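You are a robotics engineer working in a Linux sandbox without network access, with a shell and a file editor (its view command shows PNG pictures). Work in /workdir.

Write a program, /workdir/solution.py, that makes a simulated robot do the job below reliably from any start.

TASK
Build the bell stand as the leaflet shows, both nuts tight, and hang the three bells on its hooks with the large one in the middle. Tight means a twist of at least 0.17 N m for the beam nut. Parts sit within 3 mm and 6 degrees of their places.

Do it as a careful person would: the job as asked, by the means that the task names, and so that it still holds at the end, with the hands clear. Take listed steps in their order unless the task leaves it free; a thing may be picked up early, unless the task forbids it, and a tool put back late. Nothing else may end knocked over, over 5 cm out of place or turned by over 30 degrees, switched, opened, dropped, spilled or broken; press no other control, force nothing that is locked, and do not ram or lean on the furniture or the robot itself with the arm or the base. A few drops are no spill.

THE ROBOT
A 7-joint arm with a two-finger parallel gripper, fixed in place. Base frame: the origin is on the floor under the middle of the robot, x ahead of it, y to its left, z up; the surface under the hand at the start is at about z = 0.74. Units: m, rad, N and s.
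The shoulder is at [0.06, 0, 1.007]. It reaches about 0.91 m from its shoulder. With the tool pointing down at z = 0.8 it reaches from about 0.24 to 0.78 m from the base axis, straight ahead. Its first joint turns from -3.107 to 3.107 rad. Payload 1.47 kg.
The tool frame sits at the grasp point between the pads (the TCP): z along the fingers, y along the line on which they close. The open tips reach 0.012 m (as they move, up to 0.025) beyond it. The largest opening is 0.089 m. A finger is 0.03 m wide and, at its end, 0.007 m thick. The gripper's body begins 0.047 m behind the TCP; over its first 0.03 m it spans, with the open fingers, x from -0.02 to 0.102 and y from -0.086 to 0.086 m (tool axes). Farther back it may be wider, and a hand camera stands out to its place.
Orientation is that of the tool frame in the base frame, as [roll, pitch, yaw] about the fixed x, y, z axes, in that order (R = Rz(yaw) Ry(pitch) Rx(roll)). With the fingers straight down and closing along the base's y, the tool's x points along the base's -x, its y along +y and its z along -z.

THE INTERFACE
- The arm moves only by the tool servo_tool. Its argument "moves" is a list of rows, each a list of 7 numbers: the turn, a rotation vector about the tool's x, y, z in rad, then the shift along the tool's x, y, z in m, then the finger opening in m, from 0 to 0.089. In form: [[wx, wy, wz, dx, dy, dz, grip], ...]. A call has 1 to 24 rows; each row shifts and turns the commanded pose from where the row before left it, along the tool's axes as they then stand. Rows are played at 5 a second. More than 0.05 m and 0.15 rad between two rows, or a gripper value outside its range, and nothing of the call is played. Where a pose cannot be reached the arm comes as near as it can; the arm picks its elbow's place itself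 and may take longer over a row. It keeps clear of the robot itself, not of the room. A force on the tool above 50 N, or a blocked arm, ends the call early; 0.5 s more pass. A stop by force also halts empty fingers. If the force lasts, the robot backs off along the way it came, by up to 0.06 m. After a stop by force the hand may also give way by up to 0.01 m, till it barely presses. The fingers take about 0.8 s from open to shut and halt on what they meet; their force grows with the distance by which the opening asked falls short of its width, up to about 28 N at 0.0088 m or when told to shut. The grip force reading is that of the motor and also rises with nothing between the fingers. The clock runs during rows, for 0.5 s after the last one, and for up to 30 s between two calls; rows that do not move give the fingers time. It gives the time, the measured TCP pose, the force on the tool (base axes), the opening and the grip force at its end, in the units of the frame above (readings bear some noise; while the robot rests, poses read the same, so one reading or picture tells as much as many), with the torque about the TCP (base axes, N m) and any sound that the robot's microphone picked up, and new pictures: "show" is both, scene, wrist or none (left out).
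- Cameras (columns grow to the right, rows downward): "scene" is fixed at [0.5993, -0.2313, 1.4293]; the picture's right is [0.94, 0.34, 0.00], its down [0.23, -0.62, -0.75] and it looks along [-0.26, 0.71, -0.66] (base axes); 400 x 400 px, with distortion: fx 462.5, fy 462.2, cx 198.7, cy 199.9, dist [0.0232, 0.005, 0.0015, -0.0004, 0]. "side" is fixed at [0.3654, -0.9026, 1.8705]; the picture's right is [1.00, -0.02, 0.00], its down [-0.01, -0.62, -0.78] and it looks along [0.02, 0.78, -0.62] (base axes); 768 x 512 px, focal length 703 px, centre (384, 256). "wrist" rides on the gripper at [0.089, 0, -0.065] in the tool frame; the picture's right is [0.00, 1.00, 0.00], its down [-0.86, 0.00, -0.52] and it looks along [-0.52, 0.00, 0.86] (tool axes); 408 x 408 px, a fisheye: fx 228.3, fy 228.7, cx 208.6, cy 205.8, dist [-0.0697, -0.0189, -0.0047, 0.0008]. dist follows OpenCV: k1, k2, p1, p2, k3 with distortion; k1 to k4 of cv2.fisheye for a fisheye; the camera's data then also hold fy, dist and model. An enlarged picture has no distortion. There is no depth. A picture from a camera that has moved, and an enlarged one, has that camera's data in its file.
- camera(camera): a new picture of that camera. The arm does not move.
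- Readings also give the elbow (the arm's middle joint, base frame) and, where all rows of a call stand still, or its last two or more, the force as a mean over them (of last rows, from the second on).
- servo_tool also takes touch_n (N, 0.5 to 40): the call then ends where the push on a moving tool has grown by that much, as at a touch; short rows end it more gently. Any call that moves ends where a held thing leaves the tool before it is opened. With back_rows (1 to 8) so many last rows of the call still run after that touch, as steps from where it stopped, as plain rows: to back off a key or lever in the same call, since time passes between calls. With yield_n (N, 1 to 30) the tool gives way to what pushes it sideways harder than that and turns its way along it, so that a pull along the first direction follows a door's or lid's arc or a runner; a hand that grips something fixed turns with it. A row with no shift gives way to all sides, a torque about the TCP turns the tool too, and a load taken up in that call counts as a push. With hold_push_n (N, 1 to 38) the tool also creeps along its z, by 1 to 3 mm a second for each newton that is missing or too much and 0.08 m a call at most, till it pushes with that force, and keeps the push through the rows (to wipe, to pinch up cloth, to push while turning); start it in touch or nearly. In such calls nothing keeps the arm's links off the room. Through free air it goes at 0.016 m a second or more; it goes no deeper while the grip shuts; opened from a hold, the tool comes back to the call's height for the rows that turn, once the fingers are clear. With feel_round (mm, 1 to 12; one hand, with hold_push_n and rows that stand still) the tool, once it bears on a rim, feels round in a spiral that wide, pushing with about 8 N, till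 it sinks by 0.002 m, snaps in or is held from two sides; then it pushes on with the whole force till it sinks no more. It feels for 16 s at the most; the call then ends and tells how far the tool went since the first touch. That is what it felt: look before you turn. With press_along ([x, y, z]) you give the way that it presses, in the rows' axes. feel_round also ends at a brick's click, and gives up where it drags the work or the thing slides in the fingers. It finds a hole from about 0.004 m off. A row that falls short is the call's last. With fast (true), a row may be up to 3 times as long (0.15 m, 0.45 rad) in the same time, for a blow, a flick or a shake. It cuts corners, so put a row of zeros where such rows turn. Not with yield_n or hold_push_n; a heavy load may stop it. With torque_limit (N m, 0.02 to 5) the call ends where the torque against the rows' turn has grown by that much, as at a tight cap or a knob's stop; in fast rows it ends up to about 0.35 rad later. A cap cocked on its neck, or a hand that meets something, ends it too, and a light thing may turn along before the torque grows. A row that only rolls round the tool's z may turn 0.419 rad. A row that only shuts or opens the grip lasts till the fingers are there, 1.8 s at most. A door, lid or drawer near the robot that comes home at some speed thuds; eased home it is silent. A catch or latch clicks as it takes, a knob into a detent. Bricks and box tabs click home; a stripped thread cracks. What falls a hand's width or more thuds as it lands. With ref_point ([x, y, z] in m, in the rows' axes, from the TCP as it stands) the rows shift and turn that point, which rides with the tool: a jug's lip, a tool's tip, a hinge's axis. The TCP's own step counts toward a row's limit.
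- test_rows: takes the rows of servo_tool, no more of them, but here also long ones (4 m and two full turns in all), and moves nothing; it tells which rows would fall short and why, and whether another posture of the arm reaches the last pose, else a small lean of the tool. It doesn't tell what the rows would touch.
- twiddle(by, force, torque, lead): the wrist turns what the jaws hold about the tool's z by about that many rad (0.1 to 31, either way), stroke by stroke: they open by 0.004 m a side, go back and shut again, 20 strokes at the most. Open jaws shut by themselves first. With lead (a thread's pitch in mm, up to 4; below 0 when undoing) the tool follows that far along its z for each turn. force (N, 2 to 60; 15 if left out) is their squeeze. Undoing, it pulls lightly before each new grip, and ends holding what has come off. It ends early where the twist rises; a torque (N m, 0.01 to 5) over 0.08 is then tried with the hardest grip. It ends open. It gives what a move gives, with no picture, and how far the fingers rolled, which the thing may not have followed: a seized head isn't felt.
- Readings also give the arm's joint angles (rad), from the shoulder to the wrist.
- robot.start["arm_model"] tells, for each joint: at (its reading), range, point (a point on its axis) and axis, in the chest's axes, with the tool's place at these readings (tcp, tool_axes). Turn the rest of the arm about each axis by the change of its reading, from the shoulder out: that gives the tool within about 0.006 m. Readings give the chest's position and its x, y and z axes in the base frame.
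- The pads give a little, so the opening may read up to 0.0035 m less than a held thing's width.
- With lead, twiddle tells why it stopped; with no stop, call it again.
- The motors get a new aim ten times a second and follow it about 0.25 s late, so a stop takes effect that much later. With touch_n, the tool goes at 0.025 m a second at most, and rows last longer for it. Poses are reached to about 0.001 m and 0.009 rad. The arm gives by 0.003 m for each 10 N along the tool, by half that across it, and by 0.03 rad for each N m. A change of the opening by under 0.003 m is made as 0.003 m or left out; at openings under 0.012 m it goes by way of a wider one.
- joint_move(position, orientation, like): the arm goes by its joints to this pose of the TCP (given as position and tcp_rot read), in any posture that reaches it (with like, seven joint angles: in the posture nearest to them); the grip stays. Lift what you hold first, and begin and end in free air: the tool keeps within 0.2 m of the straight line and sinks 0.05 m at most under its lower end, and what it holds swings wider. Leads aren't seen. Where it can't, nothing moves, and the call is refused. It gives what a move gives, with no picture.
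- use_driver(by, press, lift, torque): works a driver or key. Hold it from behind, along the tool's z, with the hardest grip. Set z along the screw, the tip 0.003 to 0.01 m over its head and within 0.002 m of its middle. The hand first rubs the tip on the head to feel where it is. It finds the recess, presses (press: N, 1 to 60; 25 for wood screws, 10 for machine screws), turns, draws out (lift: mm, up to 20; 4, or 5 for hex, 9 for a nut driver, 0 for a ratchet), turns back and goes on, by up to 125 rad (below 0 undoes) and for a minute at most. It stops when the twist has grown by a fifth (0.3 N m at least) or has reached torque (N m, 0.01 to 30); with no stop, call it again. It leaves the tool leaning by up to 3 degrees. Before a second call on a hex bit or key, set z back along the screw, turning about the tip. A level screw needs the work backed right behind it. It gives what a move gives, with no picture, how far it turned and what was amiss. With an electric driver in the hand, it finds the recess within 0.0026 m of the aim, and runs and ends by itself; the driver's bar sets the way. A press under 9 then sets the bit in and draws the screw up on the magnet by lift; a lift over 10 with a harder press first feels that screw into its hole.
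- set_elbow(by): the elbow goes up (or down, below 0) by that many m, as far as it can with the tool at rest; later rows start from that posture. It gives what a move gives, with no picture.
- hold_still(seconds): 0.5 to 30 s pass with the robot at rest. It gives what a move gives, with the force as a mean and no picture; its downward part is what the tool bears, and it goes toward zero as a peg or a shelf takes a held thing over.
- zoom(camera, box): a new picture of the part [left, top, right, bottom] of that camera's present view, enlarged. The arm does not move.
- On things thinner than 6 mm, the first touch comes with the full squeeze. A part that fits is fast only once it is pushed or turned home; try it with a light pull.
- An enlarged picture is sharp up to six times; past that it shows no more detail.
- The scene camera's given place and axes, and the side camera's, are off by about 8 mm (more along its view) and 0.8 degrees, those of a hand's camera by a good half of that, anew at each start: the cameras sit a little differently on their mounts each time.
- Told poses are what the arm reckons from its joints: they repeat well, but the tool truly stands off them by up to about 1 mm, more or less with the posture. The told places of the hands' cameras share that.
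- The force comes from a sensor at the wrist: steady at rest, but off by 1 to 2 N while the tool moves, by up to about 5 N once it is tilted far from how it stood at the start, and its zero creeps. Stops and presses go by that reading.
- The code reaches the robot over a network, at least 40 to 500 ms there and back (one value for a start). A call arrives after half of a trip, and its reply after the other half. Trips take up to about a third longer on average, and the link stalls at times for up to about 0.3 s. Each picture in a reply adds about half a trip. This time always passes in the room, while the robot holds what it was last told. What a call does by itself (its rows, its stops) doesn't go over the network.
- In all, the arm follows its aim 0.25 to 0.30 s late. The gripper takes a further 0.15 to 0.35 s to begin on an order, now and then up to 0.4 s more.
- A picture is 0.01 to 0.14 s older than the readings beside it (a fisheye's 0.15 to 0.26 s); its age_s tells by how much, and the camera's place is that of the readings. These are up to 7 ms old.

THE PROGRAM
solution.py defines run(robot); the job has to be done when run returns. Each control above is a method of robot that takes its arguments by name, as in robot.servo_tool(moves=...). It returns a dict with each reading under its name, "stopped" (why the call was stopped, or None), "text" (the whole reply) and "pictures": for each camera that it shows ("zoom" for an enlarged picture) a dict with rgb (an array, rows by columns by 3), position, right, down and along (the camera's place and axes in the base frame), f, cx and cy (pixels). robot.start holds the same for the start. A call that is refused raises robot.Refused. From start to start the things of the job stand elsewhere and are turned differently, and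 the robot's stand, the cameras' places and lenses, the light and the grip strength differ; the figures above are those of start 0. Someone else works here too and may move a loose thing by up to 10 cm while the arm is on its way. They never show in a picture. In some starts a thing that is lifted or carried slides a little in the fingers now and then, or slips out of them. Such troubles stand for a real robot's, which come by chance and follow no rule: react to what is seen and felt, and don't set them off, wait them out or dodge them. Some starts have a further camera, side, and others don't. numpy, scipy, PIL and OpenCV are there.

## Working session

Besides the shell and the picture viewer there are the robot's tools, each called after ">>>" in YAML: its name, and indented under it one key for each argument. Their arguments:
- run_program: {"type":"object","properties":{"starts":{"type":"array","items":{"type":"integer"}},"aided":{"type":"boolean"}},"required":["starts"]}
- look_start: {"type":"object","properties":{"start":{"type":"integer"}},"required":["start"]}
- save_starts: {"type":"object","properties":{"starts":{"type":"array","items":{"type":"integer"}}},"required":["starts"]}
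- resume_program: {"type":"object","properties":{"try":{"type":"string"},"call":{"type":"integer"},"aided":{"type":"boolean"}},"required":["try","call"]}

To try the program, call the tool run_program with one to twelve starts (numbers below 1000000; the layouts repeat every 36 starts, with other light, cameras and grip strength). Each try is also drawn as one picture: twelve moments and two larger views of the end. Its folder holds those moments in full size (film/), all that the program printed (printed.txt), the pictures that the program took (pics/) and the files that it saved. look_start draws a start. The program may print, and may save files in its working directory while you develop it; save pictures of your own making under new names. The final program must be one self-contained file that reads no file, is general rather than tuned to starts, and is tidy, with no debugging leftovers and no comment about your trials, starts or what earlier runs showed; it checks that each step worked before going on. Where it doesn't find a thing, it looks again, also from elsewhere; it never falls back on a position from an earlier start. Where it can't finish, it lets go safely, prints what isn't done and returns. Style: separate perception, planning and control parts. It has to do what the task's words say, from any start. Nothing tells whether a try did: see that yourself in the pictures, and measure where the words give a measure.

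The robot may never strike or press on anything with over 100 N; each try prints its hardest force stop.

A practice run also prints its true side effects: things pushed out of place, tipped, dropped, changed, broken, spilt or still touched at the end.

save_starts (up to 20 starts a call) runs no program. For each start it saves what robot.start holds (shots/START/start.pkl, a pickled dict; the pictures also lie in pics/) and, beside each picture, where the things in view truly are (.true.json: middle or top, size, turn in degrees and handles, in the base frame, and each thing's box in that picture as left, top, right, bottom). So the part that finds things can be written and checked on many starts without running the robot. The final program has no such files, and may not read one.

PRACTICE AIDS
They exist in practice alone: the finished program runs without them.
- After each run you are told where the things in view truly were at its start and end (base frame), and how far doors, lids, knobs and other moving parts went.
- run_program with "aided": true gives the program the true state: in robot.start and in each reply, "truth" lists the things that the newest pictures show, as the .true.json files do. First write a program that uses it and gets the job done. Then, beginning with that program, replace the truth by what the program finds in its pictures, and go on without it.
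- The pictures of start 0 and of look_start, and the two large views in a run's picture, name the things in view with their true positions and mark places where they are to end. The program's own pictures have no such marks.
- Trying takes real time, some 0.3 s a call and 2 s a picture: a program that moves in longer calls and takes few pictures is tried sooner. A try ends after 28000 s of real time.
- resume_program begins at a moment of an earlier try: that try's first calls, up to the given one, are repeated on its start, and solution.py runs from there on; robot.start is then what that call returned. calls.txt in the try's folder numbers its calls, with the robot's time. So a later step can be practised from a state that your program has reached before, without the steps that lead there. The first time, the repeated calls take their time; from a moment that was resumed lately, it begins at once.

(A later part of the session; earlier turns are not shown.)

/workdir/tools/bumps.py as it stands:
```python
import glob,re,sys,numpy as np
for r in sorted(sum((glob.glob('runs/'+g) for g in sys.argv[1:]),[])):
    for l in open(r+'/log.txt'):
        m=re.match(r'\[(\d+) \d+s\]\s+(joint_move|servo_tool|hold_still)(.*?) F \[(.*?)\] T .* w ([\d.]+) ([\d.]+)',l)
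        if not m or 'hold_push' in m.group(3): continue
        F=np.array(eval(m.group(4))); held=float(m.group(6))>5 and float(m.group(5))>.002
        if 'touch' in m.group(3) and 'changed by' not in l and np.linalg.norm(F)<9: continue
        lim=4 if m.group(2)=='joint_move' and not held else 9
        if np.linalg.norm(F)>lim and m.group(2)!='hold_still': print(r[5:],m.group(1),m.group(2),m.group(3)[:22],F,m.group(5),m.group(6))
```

>>> run_program:
  starts: [95,96,97,108,109,110,111,112,113,114,115,116]
  aided: true

```text
start 95: the program ran to its end; ended at 1138 s after 393 calls; force stops 0; side effects: none; picture: runs/036_start95/film.png
truly, at the start (base frame, m): bell stand base middle [0.289, 0.267, 0.813], turned -70.0 degrees; hook beam middle [0.234, 0.682, 0.762], turned 116.0 degrees; brass pillar middle [0.23, 0.484, 0.792], turned 0.0 degrees; brass pillar middle [0.129, 0.52, 0.792], turned -153.0 degrees; small bell middle [0.544, 0.095, 0.77], turned 24.0 degrees; large bell middle [0.467, 0.143, 0.775], turned -102.0 degrees; small bell middle [0.301, 0.441, 0.77], turned -71.0 degrees; beam nut middle [-0.012, 0.484, 0.752], turned -96.0 degrees; beam nut middle [0.061, 0.548, 0.752], turned -179.0 degrees
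truly, at the end (base frame, m): bell stand base middle [0.289, 0.267, 0.813], turned -71.0 degrees; hook beam middle [0.305, 0.272, 0.89], turned 109.0 degrees; brass pillar middle [0.258, 0.356, 0.816], turned 5.0 degrees; brass pillar middle [0.32, 0.177, 0.816], turned -13.0 degrees; small bell middle [0.333, 0.224, 0.847], turned 110.0 degrees; large bell middle [0.314, 0.275, 0.842], turned -71.0 degrees; small bell middle [0.297, 0.328, 0.847], turned 109.0 degrees; beam nut middle [0.321, 0.177, 0.894], turned -131.0 degrees; beam nut middle [0.258, 0.356, 0.894], turned -12.0 degrees; bell stand leaflet middle [0.519, 0.462, 0.873], turned -45.0 degrees
The stand is built and the bells hang.

start 96: the program ran to its end; ended at 1699 s after 779 calls; force stops 0; side effects: none; picture: runs/036_start96/film.png
truly, at the start (base frame, m): bell stand base middle [0.426, 0.302, 0.813], turned 92.0 degrees; hook beam middle [0.587, 0.597, 0.762], turned 162.0 degrees; brass pillar middle [0.522, 0.447, 0.792], turned 18.0 degrees; brass pillar middle [0.397, 0.561, 0.792], turned 78.0 degrees; small bell middle [0.43, -0.058, 0.77], turned 145.0 degrees; large bell middle [0.346, -0.168, 0.775], turned 173.0 degrees; small bell middle [0.448, 0.124, 0.77], turned -23.0 degrees; beam nut middle [0.316, 0.283, 0.752], turned -9.0 degrees; beam nut middle [0.308, 0.518, 0.752], turned -61.0 degrees
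truly, at the end (base frame, m): bell stand base middle [0.425, 0.302, 0.813], turned 92.0 degrees; hook beam middle [0.409, 0.302, 0.89], turned -88.0 degrees; brass pillar middle [0.428, 0.207, 0.816], turned 35.0 degrees; brass pillar middle [0.422, 0.397, 0.816], turned -56.0 degrees; small bell middle [0.4, 0.246, 0.847], turned -88.0 degrees; large bell middle [0.398, 0.301, 0.842], turned 92.0 degrees; small bell middle [0.395, 0.356, 0.847], turned -88.0 degrees; beam nut middle [0.422, 0.397, 0.894], turned 134.0 degrees; beam nut middle [0.429, 0.207, 0.894], turned 21.0 degrees; bell stand leaflet middle [0.637, 0.1, 0.873], turned -90.0 degrees
[403] stopped in row 7: the held thing left the to
[434] ex small bell 0.84 [-58, 175, 12] 106
[451] stopped in row 6: the held thing left the to
[485] ex large bell 0.94 [-323, 5, 36] 0
[496] the large bell has left the hand.
[526] ex large bell 0.93 [-324, 5, 36] 0
[542] stopped in row 6: the held thing left the to
[577] ex large bell 0.79 [98, 69, 23] 96
[674] stopped in row 4: the held thing left the to
[706] ex large bell 0.85 [179, 0, 16] 105
The stand is built and the bells hang.

start 97: the program ran to its end; ended at 1309 s after 440 calls; force stops 0; side effects: none; picture: runs/036_start97/film.png
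truly, at the start (base frame, m): bell stand base middle [0.514, 0.325, 0.813], turned 97.0 degrees; hook beam middle [0.689, 0.446, 0.762], turned 121.0 degrees; brass pillar middle [0.462, 0.526, 0.792], turned -157.0 degrees; brass pillar middle [0.423, 0.283, 0.792], turned 86.0 degrees; small bell middle [0.513, 0.084, 0.77], turned 29.0 degrees; large bell middle [0.604, -0.17, 0.775], turned 10.0 degrees; small bell middle [0.501, -0.103, 0.77], turned -149.0 degrees; beam nut middle [0.445, 0.137, 0.752], turned 43.0 degrees; beam nut middle [0.594, 0.147, 0.752], turned 139.0 degrees
truly, at the end (base frame, m): bell stand base middle [0.514, 0.325, 0.813], turned 96.0 degrees; hook beam middle [0.499, 0.323, 0.89], turned -84.0 degrees; brass pillar middle [0.503, 0.419, 0.816], turned 74.0 degrees; brass pillar middle [0.525, 0.23, 0.816], turned 152.0 degrees; small bell middle [0.483, 0.377, 0.847], turned 97.0 degrees; large bell middle [0.488, 0.322, 0.842], turned 97.0 degrees; small bell middle [0.495, 0.268, 0.847], turned -84.0 degrees; beam nut middle [0.504, 0.419, 0.894], turned -91.0 degrees; beam nut middle [0.525, 0.23, 0.894], turned -104.0 degrees; bell stand leaflet middle [0.762, 0.097, 0.873], turned -91.0 degrees
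The stand is built and the bells hang.

start 108: the program ran to its end; ended at 1099 s after 483 calls; force stops 0; side effects: none; picture: runs/036_start108/film.png
truly, at the start (base frame, m): bell stand base middle [0.398, 0.352, 0.813], turned -105.0 degrees; hook beam middle [0.194, 0.705, 0.762], turned 8.0 degrees; brass pillar middle [0.264, 0.543, 0.792], turned 26.0 degrees; brass pillar middle [0.346, 0.488, 0.792], turned 158.0 degrees; small bell middle [0.522, 0.185, 0.77], turned 5.0 degrees; large bell middle [0.611, 0.21, 0.775], turned 66.0 degrees; small bell middle [0.633, 0.291, 0.77], turned -118.0 degrees; beam nut middle [0.268, 0.428, 0.752], turned 4.0 degrees; beam nut middle [0.111, 0.555, 0.752], turned -142.0 degrees
truly, at the end (base frame, m): bell stand base middle [0.398, 0.351, 0.813], turned -106.0 degrees; hook beam middle [0.412, 0.347, 0.89], turned 74.0 degrees; brass pillar middle [0.423, 0.442, 0.816], turned 70.0 degrees; brass pillar middle [0.371, 0.26, 0.816], turned 36.0 degrees; small bell middle [0.408, 0.291, 0.847], turned 74.0 degrees; large bell middle [0.423, 0.344, 0.842], turned 75.0 degrees; small bell middle [0.438, 0.397, 0.847], turned -106.0 degrees; beam nut middle [0.423, 0.443, 0.894], turned 98.0 degrees; beam nut middle [0.372, 0.26, 0.894], turned 97.0 degrees; bell stand leaflet middle [0.528, 0.567, 0.873], turned -46.0 degrees
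[378] ex base 0.9 [0, -1, 92] 0
The stand is built and the bells hang.

start 109: the program ran to its end; ended at 1451 s after 442 calls; force stops 0; side effects: none; picture: runs/036_start109/film.png
truly, at the start (base frame, m): bell stand base middle [0.445, 0.173, 0.813], turned 86.0 degrees; hook beam middle [0.619, 0.503, 0.762], turned 163.0 degrees; brass pillar middle [0.692, 0.376, 0.792], turned -6.0 degrees; brass pillar middle [0.42, 0.557, 0.792], turned 134.0 degrees; small bell middle [0.374, -0.014, 0.77], turned -167.0 degrees; large bell middle [0.59, -0.251, 0.775], turned -84.0 degrees; small bell middle [0.458, -0.081, 0.77], turned 26.0 degrees; beam nut middle [0.36, 0.174, 0.752], turned 140.0 degrees; beam nut middle [0.373, 0.459, 0.752], turned -168.0 degrees; bell stand leaflet middle [0.649, 0.108, 0.873], turned -91.0 degrees
truly, at the end (base frame, m): bell stand base middle [0.445, 0.173, 0.813], turned 86.0 degrees; hook beam middle [0.428, 0.174, 0.89], turned -94.0 degrees; brass pillar middle [0.438, 0.078, 0.816], turned -39.0 degrees; brass pillar middle [0.452, 0.267, 0.816], turned 99.0 degrees; small bell middle [0.414, 0.12, 0.847], turned -94.0 degrees; large bell middle [0.417, 0.175, 0.842], turned -94.0 degrees; small bell middle [0.421, 0.229, 0.847], turned 86.0 degrees; beam nut middle [0.451, 0.268, 0.894], turned -57.0 degrees; beam nut middle [0.438, 0.078, 0.894], turned 90.0 degrees; bell stand leaflet middle [0.649, 0.108, 0.873], turned -91.0 degrees
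truly, parts that move: light switch rocker turns from -7 (shut) to 7 (open) degrees: 7 at the start, 7 to 7 on the way, 7 at the end
[254] ex nut 0.98 [-5, 85, 12] 92
[331] the second nut is not tight yet.
The stand is built and the bells hang.

start 110: the program ran to its end; ended at 1014 s after 407 calls; force stops 0; side effects: none; picture: runs/036_start110/film.png
truly, at the start (base frame, m): bell stand base middle [0.318, 0.467, 0.813], turned -28.0 degrees; hook beam middle [0.132, 0.769, 0.762], turned 63.0 degrees; brass pillar middle [0.082, 0.521, 0.792], turned -12.0 degrees; brass pillar middle [0.004, 0.588, 0.792], turned 53.0 degrees; small bell middle [0.218, 0.386, 0.77], turned 135.0 degrees; large bell middle [0.482, 0.308, 0.775], turned 67.0 degrees; small bell middle [0.3, 0.33, 0.77], turned 32.0 degrees; beam nut middle [0.141, 0.447, 0.752], turned -167.0 degrees; beam nut middle [0.134, 0.634, 0.752], turned -42.0 degrees
truly, at the end (base frame, m): bell stand base middle [0.318, 0.466, 0.813], turned -28.0 degrees; hook beam middle [0.31, 0.452, 0.89], turned -28.0 degrees; brass pillar middle [0.234, 0.511, 0.816], turned -42.0 degrees; brass pillar middle [0.402, 0.422, 0.816], turned 25.0 degrees; small bell middle [0.255, 0.468, 0.847], turned 152.0 degrees; large bell middle [0.304, 0.443, 0.842], turned 152.0 degrees; small bell middle [0.353, 0.417, 0.847], turned -28.0 degrees; beam nut middle [0.234, 0.51, 0.894], turned 136.0 degrees; beam nut middle [0.402, 0.422, 0.894], turned 100.0 degrees; bell stand leaflet middle [0.505, 0.547, 0.873], turned -44.0 degrees
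The stand is built and the bells hang.

start 111: the program ran to its end; ended at 1033 s after 432 calls; force stops 0; side effects: none; picture: runs/036_start111/film.png
truly, at the start (base frame, m): bell stand base middle [0.239, 0.325, 0.813], turned 164.0 degrees; hook beam middle [0.217, 0.635, 0.762], turned -140.0 degrees; brass pillar middle [0.281, 0.459, 0.792], turned 28.0 degrees; brass pillar middle [0.092, 0.497, 0.792], turned -43.0 degrees; small bell middle [0.389, 0.157, 0.77], turned 142.0 degrees; large bell middle [0.406, 0.366, 0.775], turned -82.0 degrees; small bell middle [0.622, 0.145, 0.77], turned -93.0 degrees; beam nut middle [-0.004, 0.548, 0.752], turned -10.0 degrees; beam nut middle [0.047, 0.644, 0.752], turned -177.0 degrees; bell stand leaflet middle [0.483, 0.498, 0.873], turned -45.0 degrees
truly, at the end (base frame, m): bell stand base middle [0.239, 0.325, 0.813], turned 164.0 degrees; hook beam middle [0.244, 0.341, 0.89], turned 164.0 degrees; brass pillar middle [0.148, 0.351, 0.816], turned 42.0 degrees; brass pillar middle [0.33, 0.298, 0.816], turned -59.0 degrees; small bell middle [0.195, 0.368, 0.847], turned 164.0 degrees; large bell middle [0.248, 0.352, 0.842], turned -16.0 degrees; small bell middle [0.301, 0.338, 0.847], turned -16.0 degrees; beam nut middle [0.148, 0.351, 0.894], turned -1.0 degrees; beam nut middle [0.33, 0.299, 0.894], turned 85.0 degrees; bell stand leaflet middle [0.483, 0.498, 0.873], turned -45.0 degrees
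The stand is built and the bells hang.

start 112: the program ran to its end; ended at 1183 s after 540 calls; force stops 0; side effects: none; picture: runs/036_start112/film.png
truly, at the start (base frame, m): bell stand base middle [0.507, 0.202, 0.813], turned -86.0 degrees; hook beam middle [0.487, 0.569, 0.762], turned 84.0 degrees; brass pillar middle [0.364, 0.405, 0.792], turned 93.0 degrees; brass pillar middle [0.589, 0.512, 0.792], turned 91.0 degrees; small bell middle [0.387, 0.306, 0.77], turned -58.0 degrees; large bell middle [0.507, -0.046, 0.775], turned -18.0 degrees; small bell middle [0.389, 0.151, 0.77], turned -158.0 degrees; beam nut middle [0.387, 0.665, 0.752], turned -131.0 degrees; beam nut middle [0.498, 0.39, 0.752], turned -30.0 degrees; bell stand leaflet middle [0.695, 0.185, 0.873], turned -89.0 degrees
truly, at the end (base frame, m): bell stand base middle [0.506, 0.202, 0.813], turned -86.0 degrees; hook beam middle [0.491, 0.202, 0.89], turned -87.0 degrees; brass pillar middle [0.512, 0.108, 0.816], turned -54.0 degrees; brass pillar middle [0.5, 0.297, 0.816], turned -175.0 degrees; small bell middle [0.476, 0.256, 0.847], turned -87.0 degrees; large bell middle [0.48, 0.201, 0.842], turned 94.0 degrees; small bell middle [0.483, 0.146, 0.847], turned -86.0 degrees; beam nut middle [0.512, 0.108, 0.894], turned -117.0 degrees; beam nut middle [0.5, 0.297, 0.894], turned 121.0 degrees; bell stand leaflet middle [0.695, 0.185, 0.873], turned -89.0 degrees
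[252] ex nut 0.96 [188, -4, 12] 93
[312] stopped in row 12: the held thing left the t
[347] ex nut 0.96 [163, -78, 10] 124
The stand is built and the bells hang.

start 113: the program ran to its end; ended at 1059 s after 444 calls; force stops 0; side effects: none; picture: runs/036_start113/film.png
truly, at the start (base frame, m): bell stand base middle [0.345, 0.527, 0.813], turned -40.0 degrees; hook beam middle [0.115, 0.759, 0.762], turned 87.0 degrees; brass pillar middle [0.178, 0.605, 0.792], turned 170.0 degrees; brass pillar middle [0.213, 0.659, 0.792], turned 132.0 degrees; small bell middle [0.423, 0.241, 0.77], turned 32.0 degrees; large bell middle [0.508, 0.351, 0.775], turned -56.0 degrees; small bell middle [0.326, 0.357, 0.77], turned 140.0 degrees; beam nut middle [0.287, 0.417, 0.752], turned 114.0 degrees; beam nut middle [0.026, 0.652, 0.752], turned -112.0 degrees
truly, at the end (base frame, m): bell stand base middle [0.345, 0.527, 0.813], turned -40.0 degrees; hook beam middle [0.334, 0.516, 0.89], turned -40.0 degrees; brass pillar middle [0.417, 0.466, 0.816], turned -143.0 degrees; brass pillar middle [0.273, 0.589, 0.816], turned 17.0 degrees; small bell middle [0.286, 0.545, 0.847], turned 140.0 degrees; large bell middle [0.328, 0.509, 0.842], turned -40.0 degrees; small bell middle [0.37, 0.473, 0.847], turned 139.0 degrees; beam nut middle [0.273, 0.589, 0.894], turned 117.0 degrees; beam nut middle [0.417, 0.466, 0.894], turned 4.0 degrees; bell stand leaflet middle [0.554, 0.568, 0.873], turned -45.0 degrees
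The stand is built and the bells hang.

start 114: the program ran to its end; ended at 1084 s after 387 calls; force stops 0; side effects: none; picture: runs/036_start114/film.png
truly, at the start (base frame, m): bell stand base middle [0.33, 0.466, 0.813], turned -38.0 degrees; hook beam middle [0.034, 0.668, 0.762], turned -11.0 degrees; brass pillar middle [0.238, 0.604, 0.792], turned 78.0 degrees; brass pillar middle [0.179, 0.449, 0.792], turned 149.0 degrees; small bell middle [0.253, 0.359, 0.77], turned 130.0 degrees; large bell middle [0.476, 0.303, 0.775], turned 88.0 degrees; small bell middle [0.427, 0.226, 0.77], turned 127.0 degrees; beam nut middle [0.079, 0.499, 0.752], turned -89.0 degrees; beam nut middle [0.189, 0.707, 0.752], turned -91.0 degrees; bell stand leaflet middle [0.495, 0.548, 0.873], turned -45.0 degrees
truly, at the end (base frame, m): bell stand base middle [0.33, 0.466, 0.813], turned -38.0 degrees; hook beam middle [0.32, 0.453, 0.89], turned -38.0 degrees; brass pillar middle [0.255, 0.525, 0.816], turned 70.0 degrees; brass pillar middle [0.404, 0.407, 0.816], turned 81.0 degrees; small bell middle [0.356, 0.409, 0.847], turned 142.0 degrees; large bell middle [0.313, 0.444, 0.842], turned 142.0 degrees; small bell middle [0.269, 0.478, 0.847], turned 142.0 degrees; beam nut middle [0.405, 0.407, 0.894], turned 125.0 degrees; beam nut middle [0.255, 0.525, 0.894], turned 157.0 degrees; bell stand leaflet middle [0.495, 0.548, 0.873], turned -45.0 degrees
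The stand is built and the bells hang.

start 115: the program ran to its end; ended at 1099 s after 466 calls; force stops 0; side effects: none; picture: runs/036_start115/film.png
truly, at the start (base frame, m): bell stand base middle [0.479, 0.321, 0.813], turned 84.0 degrees; hook beam middle [0.659, 0.458, 0.762], turned -110.0 degrees; brass pillar middle [0.346, 0.461, 0.792], turned -157.0 degrees; brass pillar middle [0.345, 0.272, 0.792], turned -76.0 degrees; small bell middle [0.484, -0.057, 0.77], turned -126.0 degrees; large bell middle [0.403, -0.116, 0.775], turned 35.0 degrees; small bell middle [0.448, 0.026, 0.77], turned -126.0 degrees; beam nut middle [0.345, 0.393, 0.752], turned 11.0 degrees; beam nut middle [0.44, 0.541, 0.752], turned -155.0 degrees; bell stand leaflet middle [0.667, 0.104, 0.873], turned -91.0 degrees
truly, at the end (base frame, m): bell stand base middle [0.479, 0.321, 0.813], turned 84.0 degrees; hook beam middle [0.463, 0.323, 0.89], turned -96.0 degrees; brass pillar middle [0.489, 0.415, 0.816], turned -163.0 degrees; brass pillar middle [0.469, 0.226, 0.816], turned 38.0 degrees; small bell middle [0.458, 0.379, 0.847], turned -96.0 degrees; large bell middle [0.453, 0.323, 0.842], turned -96.0 degrees; small bell middle [0.447, 0.269, 0.847], turned -97.0 degrees; beam nut middle [0.489, 0.416, 0.894], turned 82.0 degrees; beam nut middle [0.469, 0.227, 0.894], turned 99.0 degrees; bell stand leaflet middle [0.667, 0.104, 0.873], turned -91.0 degrees
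[168] the nut has left the hand.
[200] ex nut 0.91 [196, 42, 17] 0
The stand is built and the bells hang.

start 116: the program ran to its end; ended at 1133 s after 434 calls; force stops 0; side effects: none; picture: runs/036_start116/film.png
truly, at the start (base frame, m): bell stand base middle [0.482, 0.473, 0.813], turned -38.0 degrees; hook beam middle [0.128, 0.64, 0.762], turned -42.0 degrees; brass pillar middle [0.363, 0.663, 0.792], turned -154.0 degrees; brass pillar middle [0.151, 0.795, 0.792], turned -44.0 degrees; small bell middle [0.49, 0.32, 0.77], turned -54.0 degrees; large bell middle [0.544, 0.258, 0.775], turned 66.0 degrees; small bell middle [0.497, 0.184, 0.77], turned -106.0 degrees; beam nut middle [0.411, 0.417, 0.752], turned -165.0 degrees; beam nut middle [0.243, 0.536, 0.752], turned -158.0 degrees
truly, at the end (base frame, m): bell stand base middle [0.482, 0.474, 0.813], turned -38.0 degrees; hook beam middle [0.472, 0.46, 0.89], turned -37.0 degrees; brass pillar middle [0.407, 0.532, 0.816], turned -162.0 degrees; brass pillar middle [0.557, 0.415, 0.816], turned -37.0 degrees; small bell middle [0.422, 0.485, 0.847], turned -37.0 degrees; large bell middle [0.466, 0.452, 0.842], turned 143.0 degrees; small bell middle [0.51, 0.418, 0.847], turned -38.0 degrees; beam nut middle [0.557, 0.416, 0.894], turned 119.0 degrees; beam nut middle [0.407, 0.531, 0.894], turned -158.0 degrees; bell stand leaflet middle [0.632, 0.568, 0.873], turned -44.0 degrees
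[264] stopped in row 3: the held thing left the to
[295] ex nut 0.9 [25, 120, 17] 0
The stand is built and the bells hang.
```

```bash
cd /workdir && ls runs | tail -20 && python3 tools/bumps.py '036_*' | head -60
```

```text
033_start89
033_start90
033_start91
033_start92
033_start93
033_start94
034_start85
035_start73
036_start108
036_start109
036_start110
036_start111
036_start112
036_start113
036_start114
036_start115
036_start116
036_start95
036_start96
036_start97
036_start113 308 joint_move    [0.0662, 0.5878, 0. [-2.3  3.5  0.1] 0.0389 0.0
036_start96 448 servo_tool  12  [0.389, 0.0013, 0 [ 1.2 -3.4  9.5] 0.0184 27.0
```

```bash
cd /workdir && wc -l src/* && cat tools/build.py && cat tools/ev.sh tools/lg.sh
```

```text
   122 src/10_head.py
   466 src/20_models.py
   778 src/30_perception.py
   609 src/40_planning.py
   119 src/50_control.py
   546 src/60_job.py
   148 src/90_dev.py
  2788 total
import glob,sys,os
# build.py [dev] [resume=RUN:CALL] [stop=KIND] [exp=FILE]
a=dict((x.split('=')+[1])[:2] for x in sys.argv[1:])
s='\n\n'.join(open(f).read() for f in sorted(glob.glob('/workdir/src/[1-8]*.py')))
if a:
    r=a.get('resume'); s+=f"\nRESUME={(r.split(':')[0],int(r.split(':')[1])) if r else None}\nSTOP={a.get('stop')!r}\nEXPERIMENT=None\n"+open('/workdir/src/90_dev.py').read()
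    if 'exp' in a: s+=open(a['exp']).read()
compile(s,'solution.py','exec'); open('/workdir/solution.py','w').write(s); print(len(s.split('\n')),'lines')
#!/bin/bash
# ev.sh RUN [FROM TO] [width]: main events only
awk -v a=${2:-0} -v b=${3:-99999} '{n=substr($1,2)+0; if(n>=a&&n<=b) print}' /workdir/runs/$1/log.txt | grep -E "PLAN|raise|EXAMINE|ONWARD|BUG|NUDGE|BAD|left the tool|REFUSED|thud" | sed -E 's/ +/ /g; s/, /,/g; s/\[([0-9]+) [0-9]+s\]/\1/; s/\[[0-9.,]{30,}\]//; s/ [0-9.]+s$//; s/ F \[.* q / /' | cut -c1-${4:-150}
#!/bin/bash
# lg.sh RUN FROM TO [width] : log lines by call number
awk -v a=$2 -v b=$3 '{n=substr($1,2)+0; if(n>=a&&n<=b) print}' /workdir/runs/$1/log.txt | grep -v "hold_still  {'seconds': 0.5} .*q  $" | sed -E 's/ +/ /g; s/the force on the tool changed by as much as was asked.*/TOUCH/; s/, /,/g' | cut -c1-${4:-200}
```

```bash
cd /workdir && cp -r src tmp/src_ctx11; tools/lg.sh 036_start109 300 360 220 | grep -v zoom | head -70
```

```text
[300 749s] scan gone [] missing [] 0.1s
[301 749s] fit base [ 0.96 144.7 ] moved [-0.1 -0.3 0.1] [ 0. 0.1 -0.3] [0.4439,0.1743,0.8121] yaw 86.1 tilt 0.1 ERR [-1.1,1.3,-0.9] true yaw 86.0 tilt 0
[302 749s] fit nut held [ 0.99 82.9 ] moved [ 0. 0. -0.1] [-0. -0.5 -0.1] [0.4506,0.2689,0.9236] yaw 161.0 tilt 0.6 ERR [-1.4,1.9,-0.4] true yaw -23.0 tilt 0
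[303 753s] servo_tool 5 [0.4519,0.268,0.9157] F [0.7,0.0,-0.7] T [0.01,0.11,0.01] w 0.0248 22.2 q [-0.25,0.11,0.87,2.11,-0.1,0.96,-1.44] 
[304 754s] hold_still {'seconds': 0.5} [0.452,0.2678,0.9154] F [0.68,0.05,-0.52] T [-0.02,0.11,0.01] w 0.0248 21.7 q [-0.25,0.11,0.87,2.11,-0.1,0.96,-1.44] 
[304 754s] short 11.4
[305 756s] servo_tool 4 {'touch_n': 5.0} [0.4516,0.2681,0.91] F [0.8,-0.1,1.1] T [0.0,0.14,0.02] w 0.0248 22.3 q [-0.25,0.12,0.87,2.12,-0.11,0.95,-1.44] stopped in row 3: TOUCH
[306 757s] hold_still {'seconds': 0.5} [0.4516,0.268,0.91] F [0.17,1.54,0.35] T [0.02,0.11,0.0] w 0.0248 22.2 q [-0.25,0.12,0.87,2.12,-0.11,0.95,-1.44] 
[306 757s] short 6.0
[307 760s] servo_tool 13 [0.4515,0.268,0.9097] F [0.4,3.2,-1.7] T [0.01,0.1,0.03] w 0.0248 22.0 q [-0.12,0.1,0.73,2.12,-0.08,0.94,0.04] 
[308 762s] servo_tool 7 {'touch_n': 3.0} [0.4515,0.268,0.9097] F [0.2,1.2,0.0] T [-0.02,0.1,0.02] w 0.0248 22.1 q [-0.12,0.1,0.73,2.12,-0.08,0.94,0.04] stopped in row 7: TOUCH
[309 764s] servo_tool 3 [0.452,0.2671,0.9098] F [0.75,0.34,0.11] T [0.01,0.13,0.01] w 0.0388 0.1 q [-0.12,0.1,0.73,2.12,-0.08,0.94,0.04] 
[310 768s] servo_tool 15 {'touch_n': 12.0} [0.4526,0.2676,0.9803] F [0.7,-0.1,-0.2] T [0.01,0.12,0.0] w 0.0388 0.1 q [-0.12,0.01,0.72,1.99,-0.0,1.14,-0.01] 
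[312 770s] fit nut [ 0.86 273. ] [0.86,0.86,0.86,0.88,0.88] moved [ 0.1 0.1 -0.3] [-0.1 0. 0. ] [0.4505,0.2692,0.9002] yaw 161.1 tilt 0.1 ERR [-1.5,1.2,0.2] true yaw -110.0 tilt 0
[312 770s] STEP ['large bell','first small bell','second small bell']
[313 772s] joint_move [0.451,0.2684,0.9811] F [0.8,-0.2,-0.1] T [0.03,0.12,0.0] w 0.0388 0.0 q [-0.1,0.01,0.71,1.99,-0.01,1.15,0.61] 
[315 773s] fit nut [ 0.84 259.2 ] [0.84,0.84,0.83,0.83,0.83] moved [ 0.1 -0. 0.1] [-0. 0. -0.] [0.4506,0.2692,0.9003] yaw 161.1 tilt 0.1 ERR [-1.4,1.2,0.3] true yaw -110.0 tilt 0
[316 776s] joint_move [0.4514,0.2685,0.9822] F [0.7,0.1,0.1] T [-0.01,0.11,-0.01] w 0.0388 0.0 q [-0.1,0.01,0.71,1.99,-0.01,1.15,0.6] 
[317 777s] servo_tool 2 [0.4514,0.2687,0.9586] F [0.9,0.1,0.3] T [-0.01,0.13,0.0] w 0.0388 0.1 q [-0.1,0.04,0.71,2.03,-0.03,1.09,0.62] 
[318 780s] servo_tool 10 {'touch_n': 4.0} [0.452,0.2687,0.9132] F [0.8,0.1,0.3] T [-0.02,0.12,0.01] w 0.0388 0.1 q [-0.08,0.1,0.7,2.11,-0.08,0.96,0.66] 
[319 844s] twiddle {'by': 30.0,'torque': 0.08,'lead': 1.0} [0.4517,0.2681,0.9101] F [0.55,-0.02,0.09] T [-0.01,0.06,0.01] w 0.0381 0.1 q fingers rolled: 17.802 | strokes: 7
[320 905s] twiddle {'by': 30.0,'torque': 0.08,'lead': 1.0} [0.4514,0.2675,0.908] F [0.28,-0.07,0.06] T [0.02,0.06,0.01] w 0.0381 0.0 q fingers rolled: 15.708 | strokes: 6
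[321 930s] twiddle {'by': 20.563432839593943,'torque': 0.08,'lead': 1.0} [0.4518,0.268,0.9076] F [0.51,0.05,0.17] T [-0.01,0.09,0.0] w 0.0381 0.1 q fingers rolled: 2.321 | strokes: 3 | stopped: the twist at the wrist ros
[322 980s] twiddle {'by': 10.0,'torque': 0.35,'force': 60.0} [0.4508,0.2684,0.9074] F [0.97,-0.1,-0.35] T [0.01,0.11,0.0] w 0.0381 0.1 q fingers rolled: 10.001 | strokes: 4
[323 1005s] twiddle {'by': 0.8,'torque': 0.18,'force': 60.0} [0.4518,0.2678,0.9073] F [0.78,0.25,-0.2] T [-0.02,0.13,0.02] w 0.0381 0.1 q fingers rolled: 0.803 | strokes: 3
[324 1050s] twiddle {'by': 10.0,'torque': 0.35,'force': 60.0} [0.4514,0.2683,0.9077] F [1.07,-0.33,-0.02] T [-0.03,0.13,0.01] w 0.0384 0.1 q fingers rolled: 10.001 | strokes: 4
[325 1066s] twiddle {'by': 0.8,'torque': 0.18,'force': 60.0} [0.4516,0.2683,0.9076] F [0.98,0.03,-0.26] T [-0.01,0.15,0.01] w 0.0384 0.0 q fingers rolled: 0.803 | strokes: 1
[326 1123s] twiddle {'by': 10.0,'torque': 0.35,'force': 60.0} [0.452,0.2681,0.9077] F [1.28,0.02,-0.12] T [-0.03,0.11,0.0] w 0.0381 0.0 q [0.29,0.09,0.31,2.11,-0.01,0.95,-0.32] fingers rolled: 10.001 | strokes: 5
[327 1140s] twiddle {'by': 0.8,'torque': 0.18,'force': 60.0} [0.4512,0.268,0.9078] F [1.01,0.03,-0.12] T [0.01,0.12,0.0] w 0.0381 0.1 q fingers rolled: 0.803 | strokes: 2
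[328 1141s] servo_tool 3 [0.4512,0.268,0.9078] F [0.97,0.01,-0.1] T [-0.01,0.13,0.01] w 0.0381 0.1 q 
[329 1145s] servo_tool 15 {'touch_n': 12.0} [0.4518,0.2676,0.9788] F [1.1,0.2,-0.2] T [-0.02,0.16,0.0] w 0.0381 0.0 q 
[331 1146s] fit nut [ 0.82 223.9 ] [0.82,0.82,0.82,0.83,0.82] moved [-0. 0.2 -1. ] [ 0. -0.1 -0. ] [0.4505,0.2694,0.8946] yaw 161.1 tilt 0.0 ERR [-1.5,1.4,0.6] true yaw -54.0 tilt 0
[331 1146s] raise the second nut is not tight yet
[331 1146s] STEP ['large bell','first small bell','second small bell']
[332 1148s] joint_move [0.4515,0.2689,0.975] F [1.1,-0.1,0.0] T [0.03,0.16,0.0] w 0.0381 0.0 q [0.33,0.02,0.28,2.0,-0.01,1.13,0.61] 
[334 1150s] fit nut [ 0.8 216.9] [0.8,0.8,0.8,0.81,0.81] moved [ 0.5 -0.3 0. ] [ 0. -0. 0.] [0.4511,0.2691,0.8947] yaw 161.1 tilt 0.0 ERR [-0.9,1.1,0.7] true yaw -54.0 tilt 0
[335 1152s] joint_move [0.4526,0.2681,0.9774] F [0.9,0.0,-0.2] T [0.0,0.14,0.0] w 0.0381 0.1 q [0.33,0.02,0.28,1.99,-0.01,1.14,0.6] 
[336 1153s] servo_tool 2 [0.452,0.2682,0.9526] F [1.0,0.0,-0.1] T [0.01,0.13,0.02] w 0.0381 0.1 q 
[337 1156s] servo_tool 10 {'touch_n': 4.0} [0.4524,0.2682,0.9063] F [0.9,0.1,0.1] T [0.0,0.14,0.01] w 0.0381 0.1 q 
[338 1168s] twiddle {'by': 18.43804274580651,'torque': 0.08,'lead': 1.0} [0.4524,0.2681,0.9065] F [1.13,0.03,0.03] T [0.01,0.17,0.01] w 0.0384 0.1 q fingers rolled: 0.0 | strokes: 2 | stopped: the twist at the wrist rose
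[339 1216s] twiddle {'by': 10.0,'torque': 0.35,'force': 60.0} [0.4521,0.2686,0.9057] F [0.92,-0.19,-0.98] T [0.03,0.15,0.0] w 0.0381 0.0 q fingers rolled: 10.001 | strokes: 5
[340 1224s] twiddle {'by': 0.8,'torque': 0.18,'force': 60.0} [0.4519,0.2681,0.9059] F [0.91,-0.12,-0.14] T [0.02,0.14,0.0] w 0.0381 0.0 q fingers rolled: 0.803 | strokes: 1
[341 1270s] twiddle {'by': 10.0,'torque': 0.35,'force': 60.0} [0.4513,0.2676,0.907] F [1.16,-0.17,-0.4] T [0.02,0.15,0.01] w 0.0384 0.0 q fingers rolled: 10.001 | strokes: 4
[342 1293s] twiddle {'by': 0.8,'torque': 0.18,'force': 60.0} [0.4514,0.2681,0.9075] F [1.18,-0.32,-0.31] T [0.02,0.17,0.01] w 0.0381 0.0 q fingers rolled: 0.279 | strokes: 2 | stopped: the twist at the wrist rose to the 
[343 1294s] servo_tool 3 [0.4514,0.268,0.9075] F [1.11,-0.05,-0.32] T [0.0,0.15,0.0] w 0.0381 0.0 q 
[344 1298s] servo_tool 15 {'touch_n': 12.0} [0.4512,0.2676,0.9779] F [1.0,0.0,-0.5] T [0.01,0.15,0.01] w 0.0381 0.1 q 
[346 1300s] fit nut [ 0.84 312.5 ] [0.84,0.83,0.83,0.82,0.81] moved [-0.7 0.1 -1.1] [ 0.1 -0. 0. ] [0.4504,0.2692,0.8942] yaw 161.1 tilt 0.1 ERR [-0.6,1.2,0.2] true yaw -57.0 tilt 0
[346 1300s] STEP ['large bell','first small bell','second small bell']
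[346 1300s] PLAN small bell [ 0.457 -0.08 0.768] 26 lean 10 -> first small bell lean 10 cost 2.0 0.6s
[347 1304s] joint_move [0.4905,-0.0717,0.9906] F [0.9,0.2,-0.4] T [-0.02,0.14,-0.01] w 0.0381 0.2 q [-0.11,-0.16,-0.0,2.16,-0.12,1.1,1.18] 
[348 1306s] joint_move [0.4509,-0.0658,0.8645] F [1.1,0.0,-0.3] T [0.01,0.15,-0.01] w 0.0381 0.1 q [-0.12,-0.14,0.01,2.55,-0.25,0.65,1.18] 
[349 1307s] servo_tool 3 [0.4509,-0.0658,0.8645] F [1.05,-0.04,-0.19] T [-0.01,0.14,0.0] w 0.0411 0.0 q 
[351 1309s] scan gone [] missing [] 0.1s
[352 1309s] fit small bell [ 0.94 342.8 ] moved [0.4 0.1 1.2] [-0. -0.1 -0.2] [0.4578,-0.0796,0.7696] yaw 26.4 tilt 0.0 ERR [-0.2,1.4,-0.4] true yaw 26.0 tilt 0
[353 1311s] servo_tool 2 [0.4527,-0.07,0.8414] F [0.9,0.0,-0.4] T [0.0,0.13,-0.02] w 0.0411 0.1 q 
[354 1314s] servo_tool 10 {'touch_n': 4.0} [0.4568,-0.0772,0.7968] F [1.0,0.0,-0.3] T [0.01,0.14,-0.01] w 0.0411 0.1 q 
[355 1316s] servo_tool 3 [0.4567,-0.0771,0.7966] F [0.9,0.06,-0.2] T [0.0,0.13,-0.01] w 0.0255 22.1 q 
[355 1316s] STEP held ['large bell','first small bell','second small bell']
[356 1318s] servo_tool 4 {'touch_n': 12.0} [0.4564,-0.0768,0.8168] F [1.1,0.0,-1.3] T [0.01,0.15,-0.01] w 0.0255 22.3 q 
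[358 1319s] fit small bell held [ 0.88 312.4 ] [0.88,0.9,0.9,0.9,0.89,0.91,0.9,0.59,0.56,0.91,0.55,0.89,0.88,0.9,0.44] moved [ 0.8 -0. -0.5] [0.1 0.1 0. ] [0.4573,-0.0797,0.7894] yaw 26.6 tilt 0.1 ERR [-0.7,1.3,-0.6] tru
[358 1319s] LOW [1,1,1,1,1,1,8,10,11,11,10,8,8,8,7,7,7,7,7,7,7,9] 0.3s
[359 1322s] servo_tool 6 [0.4311,-0.0368,0.8074] F [1.1,-0.2,-1.2] T [0.03,0.16,0.0] w 0.0255 22.3 q 
[360 1325s] servo_tool 12 [0.3765,0.05,0.8742] F [0.8,-0.3,-1.2] T [0.06,0.11,0.02] w 0.0255 21.9 q 
```

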